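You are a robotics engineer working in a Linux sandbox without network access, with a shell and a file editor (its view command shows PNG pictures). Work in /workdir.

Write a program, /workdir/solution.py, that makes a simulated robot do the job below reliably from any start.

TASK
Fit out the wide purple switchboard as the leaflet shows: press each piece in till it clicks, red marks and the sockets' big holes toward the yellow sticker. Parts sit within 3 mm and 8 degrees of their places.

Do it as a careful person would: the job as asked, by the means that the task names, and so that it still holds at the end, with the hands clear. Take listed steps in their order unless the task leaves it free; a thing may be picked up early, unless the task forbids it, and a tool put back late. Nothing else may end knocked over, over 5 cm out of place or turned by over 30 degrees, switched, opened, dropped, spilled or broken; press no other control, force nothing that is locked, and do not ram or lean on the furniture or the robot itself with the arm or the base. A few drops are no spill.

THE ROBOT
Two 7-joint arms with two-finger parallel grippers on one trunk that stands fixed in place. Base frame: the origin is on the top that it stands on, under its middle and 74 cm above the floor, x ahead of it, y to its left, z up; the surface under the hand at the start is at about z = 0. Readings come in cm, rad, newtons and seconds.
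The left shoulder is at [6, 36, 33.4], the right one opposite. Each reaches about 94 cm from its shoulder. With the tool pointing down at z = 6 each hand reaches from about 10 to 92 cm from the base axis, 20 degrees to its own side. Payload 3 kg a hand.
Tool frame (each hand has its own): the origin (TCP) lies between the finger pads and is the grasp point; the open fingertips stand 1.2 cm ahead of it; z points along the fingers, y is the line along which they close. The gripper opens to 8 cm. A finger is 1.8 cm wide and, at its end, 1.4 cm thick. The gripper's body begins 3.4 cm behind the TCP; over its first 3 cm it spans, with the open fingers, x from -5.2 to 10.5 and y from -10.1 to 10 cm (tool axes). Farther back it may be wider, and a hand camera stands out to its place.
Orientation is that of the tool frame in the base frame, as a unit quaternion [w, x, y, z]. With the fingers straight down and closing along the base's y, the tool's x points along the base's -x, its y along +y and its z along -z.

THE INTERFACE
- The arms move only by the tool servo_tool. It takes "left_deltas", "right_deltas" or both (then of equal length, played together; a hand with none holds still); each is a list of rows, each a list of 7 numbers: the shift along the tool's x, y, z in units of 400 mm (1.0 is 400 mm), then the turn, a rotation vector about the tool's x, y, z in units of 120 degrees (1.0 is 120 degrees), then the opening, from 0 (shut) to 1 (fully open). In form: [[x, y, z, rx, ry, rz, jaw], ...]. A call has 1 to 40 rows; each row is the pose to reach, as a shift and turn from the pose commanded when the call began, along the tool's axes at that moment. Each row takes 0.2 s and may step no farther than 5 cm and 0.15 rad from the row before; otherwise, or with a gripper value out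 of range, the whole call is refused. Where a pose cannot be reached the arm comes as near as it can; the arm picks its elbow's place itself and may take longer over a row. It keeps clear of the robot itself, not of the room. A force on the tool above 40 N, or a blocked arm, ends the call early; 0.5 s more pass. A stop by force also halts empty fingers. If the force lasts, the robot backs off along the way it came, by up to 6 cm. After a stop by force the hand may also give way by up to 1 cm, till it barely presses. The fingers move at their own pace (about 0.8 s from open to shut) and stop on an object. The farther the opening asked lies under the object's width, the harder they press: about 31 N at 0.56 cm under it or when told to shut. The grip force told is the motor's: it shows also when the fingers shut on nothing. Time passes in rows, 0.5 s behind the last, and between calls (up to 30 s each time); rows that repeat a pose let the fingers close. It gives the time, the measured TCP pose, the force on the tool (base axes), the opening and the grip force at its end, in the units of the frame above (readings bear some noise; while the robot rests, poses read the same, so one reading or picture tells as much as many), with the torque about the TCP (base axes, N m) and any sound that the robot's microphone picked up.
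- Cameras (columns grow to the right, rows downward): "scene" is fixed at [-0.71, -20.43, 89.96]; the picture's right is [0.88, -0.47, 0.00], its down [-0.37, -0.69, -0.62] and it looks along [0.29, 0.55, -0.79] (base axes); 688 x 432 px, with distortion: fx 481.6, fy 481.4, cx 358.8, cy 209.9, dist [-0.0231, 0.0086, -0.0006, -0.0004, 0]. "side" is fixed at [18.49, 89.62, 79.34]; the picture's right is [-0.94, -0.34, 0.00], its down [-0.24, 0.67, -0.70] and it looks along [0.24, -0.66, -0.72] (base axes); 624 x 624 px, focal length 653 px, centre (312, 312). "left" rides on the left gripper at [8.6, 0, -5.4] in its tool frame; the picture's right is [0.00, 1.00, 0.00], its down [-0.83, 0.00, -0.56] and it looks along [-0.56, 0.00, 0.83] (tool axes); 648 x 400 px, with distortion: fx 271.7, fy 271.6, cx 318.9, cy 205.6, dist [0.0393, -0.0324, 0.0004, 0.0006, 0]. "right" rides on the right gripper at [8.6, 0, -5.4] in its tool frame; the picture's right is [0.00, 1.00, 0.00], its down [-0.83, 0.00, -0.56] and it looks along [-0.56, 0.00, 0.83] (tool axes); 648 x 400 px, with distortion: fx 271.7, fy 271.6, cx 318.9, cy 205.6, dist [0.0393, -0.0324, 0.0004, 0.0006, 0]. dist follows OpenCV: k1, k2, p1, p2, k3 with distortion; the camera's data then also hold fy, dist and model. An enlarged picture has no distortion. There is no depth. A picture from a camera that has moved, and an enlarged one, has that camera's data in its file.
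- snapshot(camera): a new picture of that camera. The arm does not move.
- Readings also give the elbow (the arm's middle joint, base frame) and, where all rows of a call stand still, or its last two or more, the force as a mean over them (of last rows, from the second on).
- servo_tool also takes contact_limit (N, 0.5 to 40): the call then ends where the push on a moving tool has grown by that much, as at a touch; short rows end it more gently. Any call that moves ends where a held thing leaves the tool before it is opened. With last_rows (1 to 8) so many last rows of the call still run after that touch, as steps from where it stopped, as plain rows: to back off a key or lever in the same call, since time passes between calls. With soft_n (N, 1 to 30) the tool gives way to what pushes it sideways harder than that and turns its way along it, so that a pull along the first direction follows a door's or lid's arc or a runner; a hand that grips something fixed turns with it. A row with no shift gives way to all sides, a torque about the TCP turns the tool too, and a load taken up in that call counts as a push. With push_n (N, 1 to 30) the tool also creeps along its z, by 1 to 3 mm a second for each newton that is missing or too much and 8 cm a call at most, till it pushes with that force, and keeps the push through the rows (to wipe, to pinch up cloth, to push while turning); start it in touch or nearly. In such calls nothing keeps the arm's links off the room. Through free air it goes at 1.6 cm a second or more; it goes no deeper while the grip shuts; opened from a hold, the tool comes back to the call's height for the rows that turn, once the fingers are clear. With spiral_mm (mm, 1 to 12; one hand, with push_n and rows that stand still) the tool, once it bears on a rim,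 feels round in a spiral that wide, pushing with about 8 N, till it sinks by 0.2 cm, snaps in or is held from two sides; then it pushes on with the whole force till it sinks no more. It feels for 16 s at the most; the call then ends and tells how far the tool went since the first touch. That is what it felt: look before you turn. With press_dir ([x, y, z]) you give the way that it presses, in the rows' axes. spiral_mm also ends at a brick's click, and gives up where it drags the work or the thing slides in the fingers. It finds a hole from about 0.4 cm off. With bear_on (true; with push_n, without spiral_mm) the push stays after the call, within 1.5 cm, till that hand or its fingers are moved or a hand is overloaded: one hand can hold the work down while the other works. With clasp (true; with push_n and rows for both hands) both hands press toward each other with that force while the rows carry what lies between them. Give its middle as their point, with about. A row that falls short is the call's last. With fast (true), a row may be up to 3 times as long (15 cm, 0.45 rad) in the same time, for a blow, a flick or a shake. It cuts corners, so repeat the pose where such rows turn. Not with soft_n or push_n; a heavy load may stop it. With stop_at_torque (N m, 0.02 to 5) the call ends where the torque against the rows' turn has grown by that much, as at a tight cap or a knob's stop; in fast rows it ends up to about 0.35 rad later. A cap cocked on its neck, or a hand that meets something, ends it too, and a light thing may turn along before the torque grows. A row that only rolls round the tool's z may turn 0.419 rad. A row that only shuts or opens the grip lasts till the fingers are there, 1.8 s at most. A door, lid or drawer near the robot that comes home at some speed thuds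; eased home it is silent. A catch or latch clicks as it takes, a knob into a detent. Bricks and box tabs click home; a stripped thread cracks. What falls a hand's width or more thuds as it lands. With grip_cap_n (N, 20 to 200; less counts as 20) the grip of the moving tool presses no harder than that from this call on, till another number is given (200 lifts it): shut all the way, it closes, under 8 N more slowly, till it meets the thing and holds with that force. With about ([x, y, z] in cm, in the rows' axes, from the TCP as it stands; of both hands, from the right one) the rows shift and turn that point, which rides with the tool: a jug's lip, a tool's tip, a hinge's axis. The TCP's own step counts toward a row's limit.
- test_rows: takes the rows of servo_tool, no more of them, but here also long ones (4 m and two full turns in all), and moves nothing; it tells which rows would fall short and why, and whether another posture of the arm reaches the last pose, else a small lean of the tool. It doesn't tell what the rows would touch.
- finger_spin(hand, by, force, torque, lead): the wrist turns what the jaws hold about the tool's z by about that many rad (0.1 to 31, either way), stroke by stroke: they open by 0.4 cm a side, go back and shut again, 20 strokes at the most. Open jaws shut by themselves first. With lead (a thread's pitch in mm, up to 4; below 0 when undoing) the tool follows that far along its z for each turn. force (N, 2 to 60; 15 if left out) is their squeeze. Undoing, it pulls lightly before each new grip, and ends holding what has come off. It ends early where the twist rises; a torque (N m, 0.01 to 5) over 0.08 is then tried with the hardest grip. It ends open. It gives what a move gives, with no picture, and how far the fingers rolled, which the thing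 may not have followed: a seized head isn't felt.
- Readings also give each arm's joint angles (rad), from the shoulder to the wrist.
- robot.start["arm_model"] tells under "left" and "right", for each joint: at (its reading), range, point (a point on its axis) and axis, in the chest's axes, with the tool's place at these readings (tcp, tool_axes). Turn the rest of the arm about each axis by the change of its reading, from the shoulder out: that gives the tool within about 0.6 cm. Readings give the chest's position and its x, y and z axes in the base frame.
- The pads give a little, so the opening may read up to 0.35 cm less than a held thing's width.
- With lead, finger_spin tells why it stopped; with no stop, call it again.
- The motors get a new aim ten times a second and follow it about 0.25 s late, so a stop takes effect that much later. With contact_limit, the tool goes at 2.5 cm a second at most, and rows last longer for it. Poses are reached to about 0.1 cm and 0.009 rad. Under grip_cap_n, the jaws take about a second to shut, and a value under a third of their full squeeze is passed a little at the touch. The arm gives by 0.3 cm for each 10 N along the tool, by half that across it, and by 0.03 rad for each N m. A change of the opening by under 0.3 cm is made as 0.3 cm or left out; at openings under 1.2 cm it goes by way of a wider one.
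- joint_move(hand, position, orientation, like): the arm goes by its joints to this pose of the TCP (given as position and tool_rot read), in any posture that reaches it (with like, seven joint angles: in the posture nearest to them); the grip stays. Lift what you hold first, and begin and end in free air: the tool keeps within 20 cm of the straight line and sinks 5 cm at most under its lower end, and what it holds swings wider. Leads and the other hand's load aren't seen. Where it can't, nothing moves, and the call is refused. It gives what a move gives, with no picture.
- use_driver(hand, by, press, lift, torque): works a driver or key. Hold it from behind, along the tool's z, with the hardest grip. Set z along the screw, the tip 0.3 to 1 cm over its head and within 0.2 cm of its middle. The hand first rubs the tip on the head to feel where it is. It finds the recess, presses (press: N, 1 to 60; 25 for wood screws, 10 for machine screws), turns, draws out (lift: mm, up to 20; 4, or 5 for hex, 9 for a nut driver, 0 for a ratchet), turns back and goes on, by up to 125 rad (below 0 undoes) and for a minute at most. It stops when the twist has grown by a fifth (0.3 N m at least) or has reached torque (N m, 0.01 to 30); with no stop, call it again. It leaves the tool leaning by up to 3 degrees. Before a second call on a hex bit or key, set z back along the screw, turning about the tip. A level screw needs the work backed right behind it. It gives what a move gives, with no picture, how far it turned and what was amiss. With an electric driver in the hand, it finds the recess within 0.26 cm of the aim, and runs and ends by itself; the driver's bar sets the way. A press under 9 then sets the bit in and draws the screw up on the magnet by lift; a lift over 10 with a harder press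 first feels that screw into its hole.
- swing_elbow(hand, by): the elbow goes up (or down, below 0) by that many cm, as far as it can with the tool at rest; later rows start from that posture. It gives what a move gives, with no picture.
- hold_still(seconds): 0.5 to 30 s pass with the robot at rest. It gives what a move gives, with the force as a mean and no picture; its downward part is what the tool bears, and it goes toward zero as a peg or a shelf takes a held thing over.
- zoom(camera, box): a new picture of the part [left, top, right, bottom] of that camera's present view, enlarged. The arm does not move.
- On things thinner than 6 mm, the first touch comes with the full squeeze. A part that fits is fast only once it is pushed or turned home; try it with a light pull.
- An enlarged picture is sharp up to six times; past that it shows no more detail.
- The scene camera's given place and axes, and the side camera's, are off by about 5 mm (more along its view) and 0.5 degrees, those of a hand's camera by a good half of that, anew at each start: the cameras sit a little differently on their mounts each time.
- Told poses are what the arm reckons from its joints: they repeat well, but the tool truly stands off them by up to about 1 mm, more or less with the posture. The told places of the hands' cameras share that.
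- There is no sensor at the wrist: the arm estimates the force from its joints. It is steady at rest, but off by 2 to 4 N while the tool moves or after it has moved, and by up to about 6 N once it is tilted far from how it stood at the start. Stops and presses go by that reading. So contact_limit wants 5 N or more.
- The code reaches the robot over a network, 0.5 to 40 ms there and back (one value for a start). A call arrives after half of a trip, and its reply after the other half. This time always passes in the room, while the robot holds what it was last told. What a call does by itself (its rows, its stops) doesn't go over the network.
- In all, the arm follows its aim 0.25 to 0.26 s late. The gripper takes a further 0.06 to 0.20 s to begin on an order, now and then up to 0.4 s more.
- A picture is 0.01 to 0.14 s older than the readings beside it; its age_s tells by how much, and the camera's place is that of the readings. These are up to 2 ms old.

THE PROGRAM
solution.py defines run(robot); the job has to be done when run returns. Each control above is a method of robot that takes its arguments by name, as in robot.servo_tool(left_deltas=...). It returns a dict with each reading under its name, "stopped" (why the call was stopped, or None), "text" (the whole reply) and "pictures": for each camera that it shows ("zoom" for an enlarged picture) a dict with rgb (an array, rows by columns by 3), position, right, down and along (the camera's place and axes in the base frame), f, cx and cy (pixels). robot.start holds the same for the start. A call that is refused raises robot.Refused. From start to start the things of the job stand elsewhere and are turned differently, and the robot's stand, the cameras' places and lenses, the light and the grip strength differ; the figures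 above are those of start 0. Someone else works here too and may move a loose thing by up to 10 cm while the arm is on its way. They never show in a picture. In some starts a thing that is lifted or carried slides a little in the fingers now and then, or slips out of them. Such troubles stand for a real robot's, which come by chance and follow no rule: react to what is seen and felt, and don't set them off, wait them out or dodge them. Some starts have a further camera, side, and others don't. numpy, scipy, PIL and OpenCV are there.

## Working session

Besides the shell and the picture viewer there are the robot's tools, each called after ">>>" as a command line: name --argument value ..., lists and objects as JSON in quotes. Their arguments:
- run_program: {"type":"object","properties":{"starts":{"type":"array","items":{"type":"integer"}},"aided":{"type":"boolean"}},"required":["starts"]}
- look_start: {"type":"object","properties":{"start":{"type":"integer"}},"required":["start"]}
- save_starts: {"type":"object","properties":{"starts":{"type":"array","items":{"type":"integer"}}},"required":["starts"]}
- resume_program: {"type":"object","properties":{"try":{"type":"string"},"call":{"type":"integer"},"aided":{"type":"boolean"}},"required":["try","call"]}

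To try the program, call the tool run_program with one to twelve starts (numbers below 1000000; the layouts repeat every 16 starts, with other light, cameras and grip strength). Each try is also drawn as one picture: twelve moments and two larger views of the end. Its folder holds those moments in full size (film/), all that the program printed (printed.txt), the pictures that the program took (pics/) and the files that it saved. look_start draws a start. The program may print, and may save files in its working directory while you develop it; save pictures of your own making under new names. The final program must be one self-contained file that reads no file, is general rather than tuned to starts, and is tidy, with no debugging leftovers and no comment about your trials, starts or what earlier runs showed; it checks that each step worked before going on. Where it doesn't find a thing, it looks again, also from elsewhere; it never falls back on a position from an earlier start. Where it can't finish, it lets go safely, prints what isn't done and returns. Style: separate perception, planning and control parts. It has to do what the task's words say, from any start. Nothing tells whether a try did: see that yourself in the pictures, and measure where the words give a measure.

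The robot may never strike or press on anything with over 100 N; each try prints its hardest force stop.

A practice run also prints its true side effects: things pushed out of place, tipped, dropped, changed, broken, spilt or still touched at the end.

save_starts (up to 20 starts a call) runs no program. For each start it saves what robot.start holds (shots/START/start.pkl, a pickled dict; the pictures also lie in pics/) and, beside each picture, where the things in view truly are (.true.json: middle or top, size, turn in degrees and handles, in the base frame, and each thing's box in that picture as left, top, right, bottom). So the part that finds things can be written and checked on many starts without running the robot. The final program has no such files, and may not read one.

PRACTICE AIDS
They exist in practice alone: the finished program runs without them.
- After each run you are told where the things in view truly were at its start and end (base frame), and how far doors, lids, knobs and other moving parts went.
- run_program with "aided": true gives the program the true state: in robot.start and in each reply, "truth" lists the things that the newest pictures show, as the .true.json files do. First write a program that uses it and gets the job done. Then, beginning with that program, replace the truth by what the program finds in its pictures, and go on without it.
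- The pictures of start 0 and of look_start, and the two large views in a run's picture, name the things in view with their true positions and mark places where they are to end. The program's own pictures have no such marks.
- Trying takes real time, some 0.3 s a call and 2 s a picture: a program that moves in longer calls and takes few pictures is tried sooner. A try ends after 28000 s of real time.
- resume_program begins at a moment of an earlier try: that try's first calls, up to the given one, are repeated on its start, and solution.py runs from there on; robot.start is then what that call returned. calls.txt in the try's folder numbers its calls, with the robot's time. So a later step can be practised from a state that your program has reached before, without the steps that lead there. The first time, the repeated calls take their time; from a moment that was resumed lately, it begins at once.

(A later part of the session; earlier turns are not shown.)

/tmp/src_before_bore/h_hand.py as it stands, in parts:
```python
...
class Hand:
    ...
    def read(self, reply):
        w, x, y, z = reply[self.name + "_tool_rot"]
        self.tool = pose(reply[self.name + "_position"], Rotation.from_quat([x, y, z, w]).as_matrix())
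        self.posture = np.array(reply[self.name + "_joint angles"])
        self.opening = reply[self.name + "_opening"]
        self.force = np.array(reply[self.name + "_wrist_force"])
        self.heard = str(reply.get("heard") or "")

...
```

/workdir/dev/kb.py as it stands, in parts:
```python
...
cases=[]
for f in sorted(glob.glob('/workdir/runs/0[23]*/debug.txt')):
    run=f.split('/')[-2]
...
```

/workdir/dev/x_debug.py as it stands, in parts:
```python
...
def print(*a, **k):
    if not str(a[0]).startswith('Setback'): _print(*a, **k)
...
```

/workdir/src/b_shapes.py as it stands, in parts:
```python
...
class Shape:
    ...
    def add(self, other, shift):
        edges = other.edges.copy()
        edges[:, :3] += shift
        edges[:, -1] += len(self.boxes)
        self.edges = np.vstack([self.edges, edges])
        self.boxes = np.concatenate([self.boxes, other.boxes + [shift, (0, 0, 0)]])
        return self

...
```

```bash
cd /workdir/runs; grep -H "part_astray" 03[2-9]*/debug.txt | awk '{for(i=1;i<=NF;i++) if($i=="score" && $(i+1)>0.5 && $(i+1)<0.72) print}' | sed 's/debug.txt//; s/ t[0-9 .]* r[ 0-9]*\]/]/' | cut -c1-170; cat ../src/h_hand.py
```

```text
035_start1/:[  74] part_astray socket near [15.84 -1.73  1.17] views 4: [15.2  -1.85  1.64] y-108.6 t179.3 score 0.70 sup 0.89 (11.9s)
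035_start1/:[ 106] part_astray socket near [15.3  -0.68  1.19] views 4: [14.89 -0.76  1.61] y-60.1 t179.8 score 0.71 sup 0.90 (7.6s)
035_start1/:[ 134] part_astray socket near [ 18.   -15.75   3.67] views 4: [ 18.05 -18.57   1.63] y-28.7 t179.5 score 0.70 sup 0.89 (11.3s)
035_start1/:[ 167] part_astray socket near [ 24.4  -22.26   1.05] views 4: [ 24.24 -22.88   1.62] y109.5 t179.6 score 0.69 sup 0.88 (12.5s)
035_start1/:[ 516] part_astray regulator near [45.58 -1.09  6.  ] views 4: [42.13 -2.38  1.79] y-101.4 t69.8 score 0.52 sup 0.92 (8.2s)
035_start1/:[ 768] part_astray regulator near [45.86 -0.87  1.26] views 4: [42.18 -2.36  1.79] y-101.3 t69.6 score 0.52 sup 0.92 (8.8s)
035_start1/:[ 897] part_astray regulator near [43.34 -2.12  1.1 ] views 4: [42.2  -2.38  1.79] y-101.4 t69.6 score 0.51 sup 0.95 (8.9s)
035_start1/:[ 924] part_astray regulator near [45.69  0.19  1.15] views 4: [42.2  -2.36  1.79] y-101.3 t69.7 score 0.58 sup 0.92 (8.3s)
036_start23/:[ 780] part_astray knob near [ 11.46 -14.05   1.13] views 4: [ 11.33 -14.17   1.83] y-175.6 t178.8 score 0.68 sup 0.86 (4.2s)
036_start23/:[ 910] part_astray knob near [53.52 70.56  1.18] views 4: [53.53 69.55  1.29] y178.2 t95.7 score 0.53 sup 0.68 (9.4s)
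036_start8/:[ 112] part_astray fuse holder near [40.51  6.7   5.94] views 4: [40.31  6.78  6.97] y50.0 t172.1 score 0.66 sup 0.83 (17.5s)
036_start8/:[ 322] part_astray switch near [16.62 11.02  1.24] views 4: [16.08 11.02  2.12] y-179.8 t179.9 score 0.69 sup 0.87 (15.3s)


# ======================================================================================================
# Control: one arm with its gripper and camera
# ======================================================================================================

SHIFT_UNIT, TURN_UNIT, MOST_ROWS = 40.0, 120 * DEG, 40
GENTLE = 12    # N; the push at which a move near the work stops


class Setback(Exception):
    """A step did not go as planned."""


class Lost(Setback):
    """The room is not as the program knows it."""


class Slipped(Lost):
    """A part has left the fingers."""


class Hand:
    def __init__(self, robot, name):
        self.robot, self.name = robot, name
        self.camera = View(robot.start["pictures"][name])
        self.mount, self.calibrated = np.eye(4), False
        self.way_out = []
        self.read(robot.start)
        self.jaw = min(self.opening, FULL_OPENING)

    def read(self, reply):
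        w, x, y, z = reply[self.name + "_tool_rot"]
        self.tool = pose(reply[self.name + "_position"], Rotation.from_quat([x, y, z, w]).as_matrix())
        self.posture = np.array(reply[self.name + "_joint angles"])
        self.opening = reply[self.name + "_opening"]
        self.force = np.array(reply[self.name + "_wrist_force"])
        self.heard = str(reply.get("heard") or "")

    def play(self, poses, **options):
        """Takes the tool through the poses, one a row. Tells whether it got to the end without a stop."""
        for done in range(0, len(poses), MOST_ROWS):
            steps = inverse(self.tool) @ np.array(poses[done:done + MOST_ROWS])
            rows = np.c_[steps[:, :3, 3] / SHIFT_UNIT, rotvec(steps[:, :3, :3]) / TURN_UNIT,
                         np.full(len(steps), self.jaw / FULL_OPENING)]
            try:
                reply = self.robot.servo_tool(**{self.name + "_deltas": rows.tolist()}, **options)
            except self.robot.Refused as refusal:
                raise Setback(f"a move of the {self.name} hand was refused: {refusal}") from refusal
            if self.stopped(reply):
                return False
            if not self.is_at(poses[done + len(steps) - 1], 3, 6 * DEG):
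                raise Setback(f"the {self.name} hand fell short")
        return True

    def stopped(self, reply):
        """Takes in the reply to a move and tells whether the move was cut short."""
        self.read(reply)
        if "left the tool" in (reply["stopped"] or "") and self.jaw == 0:
            self.jaw = max(self.opening, 0.5)
            self.read(self.robot.hold_still(seconds=2))
            raise Slipped(f"a part slipped out of the {self.name} hand")
        return bool(reply["stopped"])

    def way(self, *targets, step=3.0):
        """Rows along straight lines from the tool through the targets."""
        poses = [self.tool]
        for target in targets:
            distance, angle = apart(poses[-1], target)
            shares = np.linspace(0, 1, int(max(distance / step, angle / 0.12)) + 2)[1:]
            poses += [between(poses[-1], target, share) for share in shares]
        return poses[1:]

    def move(self, *targets):
        """Goes through the targets, which should be clear of everything."""
        for way in (targets, targets[-1:]):
            if not self.play(self.way(*way) + [targets[-1]]):
                raise Setback(f"the {self.name} hand met something on its way")
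            if self.is_at(targets[-1]):
                return
        raise Setback(f"the {self.name} hand fell short")

    def is_at(self, target, distance=0.5, angle=3 * DEG):
        return bool(np.all(np.less(apart(self.tool, target), (distance, angle))))

    def withdraw(self):
        """Goes back out the way that it came in."""
        way = [target for target in self.way_out if target[2, 3] > self.tool[2, 3] + 0.3]
        if way:
            self.move(*way)
        self.way_out = []

    def holds(self):
        return self.jaw == 0 and self.opening > 0.6

    def feel_toward(self, *targets, limit, step):
        """Creeps through the targets till something pushes back. Tells whether it did."""
        return not self.play(self.way(*targets, step=step), contact_limit=limit)

    def set_opening(self, opening):
        self.jaw = min(opening, FULL_OPENING)
        self.play([self.tool])

    def lower_and_let_go(self):
        """Sets what it holds on whatever lies straight below."""
        self.way_out = [raised(self.tool, max(TRAVEL_HEIGHT - self.tool[2, 3], 0))]
        self.feel_toward(raised(self.tool, 1.5 - self.tool[2, 3]), limit=7, step=0.3)
        self.set_opening(self.opening + 1)

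    def jump(self, posture, tool):
        x, y, z, w = Rotation.from_matrix(tool[:3, :3]).as_quat().tolist()
        reply = self.robot.joint_move(hand=self.name, position=tool[:3, 3].tolist(), orientation=[w, x, y, z],
                                      like=posture.tolist())
        if self.stopped(reply):
            raise Setback(f"the {self.name} arm was stopped: {reply['stopped']}")

    def pixels(self, points):
        """Where the points lie in the whole picture of the hand's camera."""
        return self.camera.project(carry(self.camera.frame @ inverse(self.tool @ CAMERA @ self.mount), points))

    def zoom(self, box):
        picture = self.robot.zoom(camera=self.name, box=[int(round(edge)) for edge in box])["pictures"]["zoom"]
        view = View(picture, self.mount)
        self.tool = view.told @ inverse(CAMERA)
        return view

    def look(self, points):
        """A picture enlarged round the points."""
        size = self.camera.size
        pixels = np.clip(self.pixels(points), 0, size)
        half = size / 2 * np.clip((np.ptp(pixels, axis=0) + 12) / size, 1 / 6, 1).max()
        middle = np.clip((pixels.min(0) + pixels.max(0)) / 2, half, size - half)
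        return self.zoom(np.r_[middle - half, middle + half])

    def look_all_over(self):
        half = self.camera.size / 2
        return [self.zoom(np.r_[corner * (half - 8), half + corner * (half - 8) + 8]) for corner in grid((0, 1), (0, 1))]

    def fingers(self):
        return self.tool, finger_boxes(self.opening)

    def calibrate(self):
        """Finds how the camera sits on its mount from where it sees the open fingers."""
        mount = camera_mount(self.look(carry(self.tool, grid((-1, 1), (-6, 6), (-0.7, 1.2)))), self.opening)
        self.calibrated = mount is not None
        if self.calibrated:
            self.mount = mount
```

```bash
cd /workdir; awk 'length>120 {print FILENAME": "FNR": "$0}' src/*.py; python3 - <<'E'
import ast,glob,re
src=''.join(open(f).read() for f in sorted(glob.glob('src/*.py')))
t=ast.parse(src)
names=set()
for n in ast.walk(t):
    if isinstance(n,(ast.FunctionDef,ast.ClassDef)): names.add(n.name)
    if isinstance(n,ast.Name) and isinstance(n.ctx,ast.Store): names.add(n.id)
    if isinstance(n,ast.Attribute) and isinstance(n.ctx,ast.Store): names.add(n.attr)
    if isinstance(n,ast.alias): names.add((n.asname or n.name))
print([n for n in names if len(re.findall(r'\b'+n+r'\b',src))<2])
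E
cat src/a_geometry.py src/f_reach.py
```

```text
src/b_shapes.py: 318:     (5, 0, 0, 47, 5.8), (5, 0, 4.5, 52, 5), (5, 0, 8, 57, 3.7), (5, 0, 9, 62, 3.7), (5, 0, 5, 70, 5.6), (5, 0, 8, 70, 5.2),
src/d_edges.py: 185:         if all(distance > 2.1 * step or angle > 12 * DEG for distance, angle in (apart(frame, other) for other in best)):
src/e_find.py: 49:         scores = {"red": 0.8 * marked.max() + 0.2 * marked.mean(), "blue": ramp(blue, 0.2, 0.6), "dark": grey * ramp(light, 0.95, 0.6),
src/e_find.py: 97:     return max((recognise(kind, start, views, screens, doubt) for start in starts), key=lambda part: part.score + part.outline)
src/e_find.py: 120:     starts = sweep(kind.silhouette, [expected], grid(span(0.9, 0.1), [0], span(0.7, 0.1)) @ axes.T, [view], 0.1, screens)
src/e_find.py: 175:         return self.eye + (point - self.eye) * (level_height + top - self.eye[2]) / (point[..., 2:] - self.eye[2]) - Z * top
src/e_find.py: 202:                 lines = cv2.blur(rises[0], (int(0.4 * columns) * 2 + 1, 1)), cv2.blur(rises[1], (1, int(0.4 * rows) * 2 + 1))
src/e_find.py: 215:             for point, yaw in plan.rectangles(hue(plan.rgb, PURPLE), BOARD_SIZE[:2], 0.2)[:2] for half_turn in (0, np.pi)]
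src/e_find.py: 224:         frames = [level((50, y, 0), yaw - np.pi / 2) @ pose(turn=rot(0, LEAFLET_SLOPE)) for yaw in span(9 * DEG, 3 * DEG)]
src/e_find.py: 352:     leads = [glimpse(kind, spot, views, screens, top) for spot in spots[np.argsort(remoteness(spots))[:120]] for kind in kinds]
src/e_find.py: 353:     return [replace(lead, score=lead.score - remoteness(lead.middle)[0] / 80) for lead in leads if not is_known(lead, world)]
src/e_find.py: 357:     """0 to 1: whether a part at the frame touches the top or the things and, but for the open places, keeps out of them."""
src/f_reach.py: 21:         local = (points @ self.turns.transpose(1, 0, 2).reshape(3, -1)).reshape(*points.shape[:-1], len(self.centres), 3)
src/g_plan.py: 47:             track.append(postures[cdist(track[-1], postures).argmin(1)] if track else postures[::len(postures) // 30 + 1])
src/g_plan.py: 51:         cost = (4 * np.maximum(0.3 - self.chain.slack(track).min(0), 0) + np.interp(gap, (1.2, 1.8, 4), (9, 1.3, 0)) + stride
src/g_plan.py: 226:                 grasps.append(replace(grasp, offset=side * (grasp.size[1 - grasp.across] / 2 - inset), cost=cost + more))
src/g_plan.py: 309:         backs = [(Z, Z, 0)] if axis[2] > 0.999 else [(axis, Z, 0), (Z, Z, 0.5)] + [(axis, axis, 0)] * bool(axis[2] > 0.6)
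src/g_plan.py: 345:         """The ways to take the part with these grasps, and on to the place, leaving out those far worse than the best."""
src/g_plan.py: 378:         stop = self.stop(room, pick.part.kind, pick.grasp.held, frame, [pick.grasp.parting], pick.pick.posture, berth=1.5)
src/g_plan.py: 408:                     way = pick.cost + onward + 0.5 < least and self.put_down(pick, level(spot, yaw + np.pi * half_turns))
src/g_plan.py: 431:             if min((cost for _, cost in ways), default=np.inf) > 7 and not any(way and not way.place for way, _ in ways):
src/g_plan.py: 476:         places = [place for place in self.world.open_places() if place.kind is part.kind and self.pressed.count(place) < 2]
src/g_plan.py: 483:                                      self.world.board @ raised(target, part.kind.sink), [grasp.width + 0.6], postures[name], 0)
src/h_hand.py: 137:         return [self.zoom(np.r_[corner * (half - 8), half + corner * (half - 8) + 8]) for corner in grid((0, 1), (0, 1))]
src/i_job.py: 57:             hand.move(lifted, pose(np.clip(lifted[:3, 3], (-np.inf, -np.inf, 42), (48, np.inf, np.inf)), lifted[:3, :3]))
src/i_job.py: 77:         eyes = (point + aside * inward + height * Z for aside, height in ((0, 23), (6, 24), (0, 32), (12, 27), (12, 38)))
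src/i_job.py: 128:                 leads += [lead for views, screens in new for lead in find_leads(views, screens + world.small_things(), world)]
['run']
"""Fits out the wide purple switchboard in the order of its leaflet.

The file has five parts: geometry, the shapes of the things, perception, planning and control.
Lengths are in cm, angles in rad, and poses are 4 x 4 matrices in the base frame unless named otherwise.
"""
import contextlib
import functools
import itertools
from dataclasses import dataclass, field, replace

import cv2
import numpy as np
from scipy.ndimage import gaussian_filter1d
from scipy.spatial.distance import cdist
from scipy.spatial.transform import Rotation

# ======================================================================================================
# Geometry
# ======================================================================================================

X, Y, Z = np.eye(3)
DEG = np.pi / 180


def rot(axis, angle):
    """Rotation matrices about coordinate axis 0, 1 or 2; angle may be an array."""
    angle = np.asarray(angle, float)
    i, j = (axis + 1) % 3, (axis + 2) % 3
    matrix = np.zeros(angle.shape + (3, 3))
    matrix[..., axis, axis] = 1
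    matrix[..., i, i] = matrix[..., j, j] = np.cos(angle)
    matrix[..., j, i] = np.sin(angle)
    matrix[..., i, j] = -np.sin(angle)
    return matrix


def pose(point=(0, 0, 0), turn=np.eye(3)):
    matrix = np.eye(4)
    matrix[:3, :3], matrix[:3, 3] = turn, point
    return matrix


def level(point, yaw):
    return pose(point, rot(2, yaw))


def raised(frame, height):
    return pose(Z * height) @ frame


def inverse(frame):
    return pose(-frame[:3, :3].T @ frame[:3, 3], frame[:3, :3].T)


def carry(frame, points):
    return np.asarray(points) @ frame[:3, :3].T + frame[:3, 3]


def unit(vectors):
    return vectors / np.maximum(np.linalg.norm(vectors, axis=-1, keepdims=True), 1e-12)


def rotvec(turn):
    return Rotation.from_matrix(turn).as_rotvec()


def turned(vector):
    return Rotation.from_rotvec(vector).as_matrix()


def yaw_of(frame):
    return np.arctan2(frame[1, 0] - frame[0, 1], frame[0, 0] + frame[1, 1])


def tilt_of(frame):
    return np.arccos(np.clip(frame[2, 2], -1, 1))


def apart(a, b):
    """Distance and angle between two poses."""
    return np.linalg.norm(a[:3, 3] - b[:3, 3]), np.linalg.norm(rotvec(a[:3, :3].T @ b[:3, :3]))


def between(a, b, share):
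    """The pose that far along the straight way from a to b."""
    return pose(a[:3, 3] + share * (b[:3, 3] - a[:3, 3]), a[:3, :3] @ turned(share * rotvec(a[:3, :3].T @ b[:3, :3])))


def lowest(frame, boxes):
    """The least height of the boxes, given as centres and half sizes, that ride on the frame."""
    return (carry(frame, boxes[:, 0])[:, 2] - boxes[:, 1] @ abs(frame[2, :3])).min()


def first(candidates):
    """The first of the candidates that is not None, or None."""
    return next(filter(None, candidates), None)


def span(reach, step):
    """Evenly spaced values from -reach to reach, with zero among them."""
    count = int(round(reach / step))
    return np.arange(-count, count + 1) * step


def grid(*axes):
    return np.stack(np.meshgrid(*axes, indexing="ij"), -1).reshape(-1, len(axes)).astype(float)


def downward(yaw, pitch=0.0):
    """Tool orientation with the fingers down; a positive pitch lifts the hand's camera."""
    return rot(2, yaw) @ rot(1, pitch) @ np.diag([-1.0, 1.0, -1.0])



# ======================================================================================================
# Planning: postures and the room that they need
# ======================================================================================================

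class Solids:
    """Boxes in the base frame, from pairs of a frame (or many frames) and the boxes that ride on it."""

    def __init__(self, things):
        turns, centres, halves = [], [], []
        for frames, boxes in things:
            frames = np.reshape(frames, (-1, 4, 4))
            turns.append(np.repeat(frames[:, :3, :3], len(boxes), axis=0))
            centres.append((boxes[:, 0] @ frames[:, :3, :3].transpose(0, 2, 1) + frames[:, None, :3, 3]).reshape(-1, 3))
            halves.append(np.tile(boxes[:, 1], (len(frames), 1)))
        self.turns, self.centres, self.halves = map(np.concatenate, (turns, centres, halves))

    def distances(self, points):
        """From each point to each box; below zero inside it."""
        local = (points @ self.turns.transpose(1, 0, 2).reshape(3, -1)).reshape(*points.shape[:-1], len(self.centres), 3)
        beyond = abs(local - np.einsum("mi,mij->mj", self.centres, self.turns)) - self.halves
        return np.linalg.norm(np.maximum(beyond, 0), axis=-1) + np.minimum(beyond.max(-1), 0)

    def gap(self, other, limit=4.0):
        """The least room between these boxes and the other's, by separating axes; limit at the most."""
        mine, theirs = np.nonzero(other.distances(self.centres) < np.linalg.norm(self.halves, axis=1)[:, None] + limit)
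        if not len(mine):
            return limit
        a, b = self.turns[mine].transpose(0, 2, 1), other.turns[theirs].transpose(0, 2, 1)
        axes = unit(np.concatenate([a, b, np.cross(a[:, :, None], b[:, None]).reshape(-1, 9, 3)], axis=1))
        room = abs(axes @ (self.centres[mine] - other.centres[theirs])[..., None])
        for sides, halves in ((a, self.halves[mine]), (b, other.halves[theirs])):
            room -= abs(axes @ sides.transpose(0, 2, 1)) @ halves[..., None]
        room[np.linalg.norm(axes, axis=-1) < 0.5] = -np.inf
        return min(limit, room.max(1).min())


class Chain:
    """The kinematics of one arm. A posture is a row of seven joint angles."""

    def __init__(self, start, name):
        model = start["arm_model"][name]
        self.shoulder = np.array(start["chest position"]) + np.array(model["point"][1]) @ np.array(start["chest axes"])
        self.low, self.high = np.array(model["range"]).T
        self.high[3] -= 0.08
        self.low[4], self.high[4] = -1.5, 1.5    # short of where the wrist flips over
        self.signs = np.where(np.arange(7) % 2, 1, np.sign(model["axis"][0][2]))
        self.link = ARM_BALLS[:, 0].astype(int)

    def forward(self, postures):
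        """The tool's poses and the centres of the arm's balls."""
        angles = np.atleast_2d(postures) * self.signs
        turns = [rot(2, np.zeros(len(angles)))]
        for joint in range(7):
            turns.append(turns[-1] @ rot(1 if joint % 2 else 2, angles[:, joint]))
        elbow = turns[3] @ UPPER_ARM
        wrist = elbow + turns[4] @ FOREARM
        tool = wrist + turns[6] @ WRIST
        origins = [0 * elbow] * 4 + [elbow - turns[4] @ UPPER_ARM, wrist - turns[5] @ (UPPER_ARM + FOREARM),
                                     wrist - turns[6] @ (UPPER_ARM + FOREARM),
                                     tool - turns[7] @ (UPPER_ARM + FOREARM + WRIST)]
        balls = np.einsum("knij,kj->nki", np.array(turns)[self.link], ARM_BALLS[:, 1:4])
        tools = np.tile(np.eye(4), (len(angles), 1, 1))
        tools[:, :3, :3], tools[:, :3, 3] = turns[7], tool + self.shoulder
        return tools, balls + np.array(origins)[self.link].transpose(1, 0, 2) + self.shoulder

    def postures(self, tool):
        """Postures that reach the pose, over the last joint's range in two branches; NaN where there is none."""
        q7 = np.linspace(self.low[6], self.high[6], 145) * self.signs[6]
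        sixth = tool[:3, :3] @ rot(2, -q7)
        wrist = tool[:3, 3] - sixth @ WRIST - self.shoulder
        upper, fore = np.linalg.norm(UPPER_ARM), np.linalg.norm(FOREARM)
        found = []
        with np.errstate(invalid="ignore"):
            bend = np.arccos(((wrist ** 2).sum(1) - upper ** 2 - fore ** 2) / (2 * upper * fore))
            q4 = np.arctan2(*UPPER_ARM[::2]) - np.arctan2(*FOREARM[::2]) + bend
            in_fourth, in_sixth = rot(1, -q4) @ UPPER_ARM + FOREARM, np.einsum("nji,nj->ni", sixth, wrist)
            swing = np.arccos(in_fourth[:, 2] / np.hypot(in_sixth[:, 0], in_sixth[:, 2]))
            q6 = (1.8 - swing - np.arctan2(in_sixth[:, 0], in_sixth[:, 2])) % (2 * np.pi) - 1.8
            in_fifth = np.einsum("nij,nj->ni", rot(1, q6), in_sixth) * np.sign(in_fourth[:, :1])
            q5 = -np.arctan2(in_fifth[:, 1], in_fifth[:, 0])
            for shoulder_side in (1, -1):
                third = shoulder_side * sixth @ rot(1, -q6) @ rot(2, -q5) @ rot(1, -q4)
                q1, q3 = np.arctan2(third[:, 1, 2], third[:, 0, 2]), np.arctan2(third[:, 2, 1], -third[:, 2, 0])
                q2 = shoulder_side * np.arccos(np.clip(shoulder_side * third[:, 2, 2], -1, 1))
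                found.append(np.stack([q1, q2, q3, q4, q5, q6, q7], 1) * self.signs)
        return np.concatenate(found)

    def slack(self, postures):
        """How far the postures keep from the joints' limits. The elbow folds less far while the forearm is twisted."""
        room = np.minimum(postures - self.low, self.high - postures)
        room[..., 3] -= 0.17 * np.sin(postures[..., 4]) ** 4
        return np.nan_to_num(room.min(-1), nan=-1)

    def folded_up(self, twist):
        """A posture high above the work, pointing ahead; twist turns the shoulder's housings."""
        return np.array([twist, -0.2, -twist, 1.1, 0, 2.2, 0]) * self.signs
```

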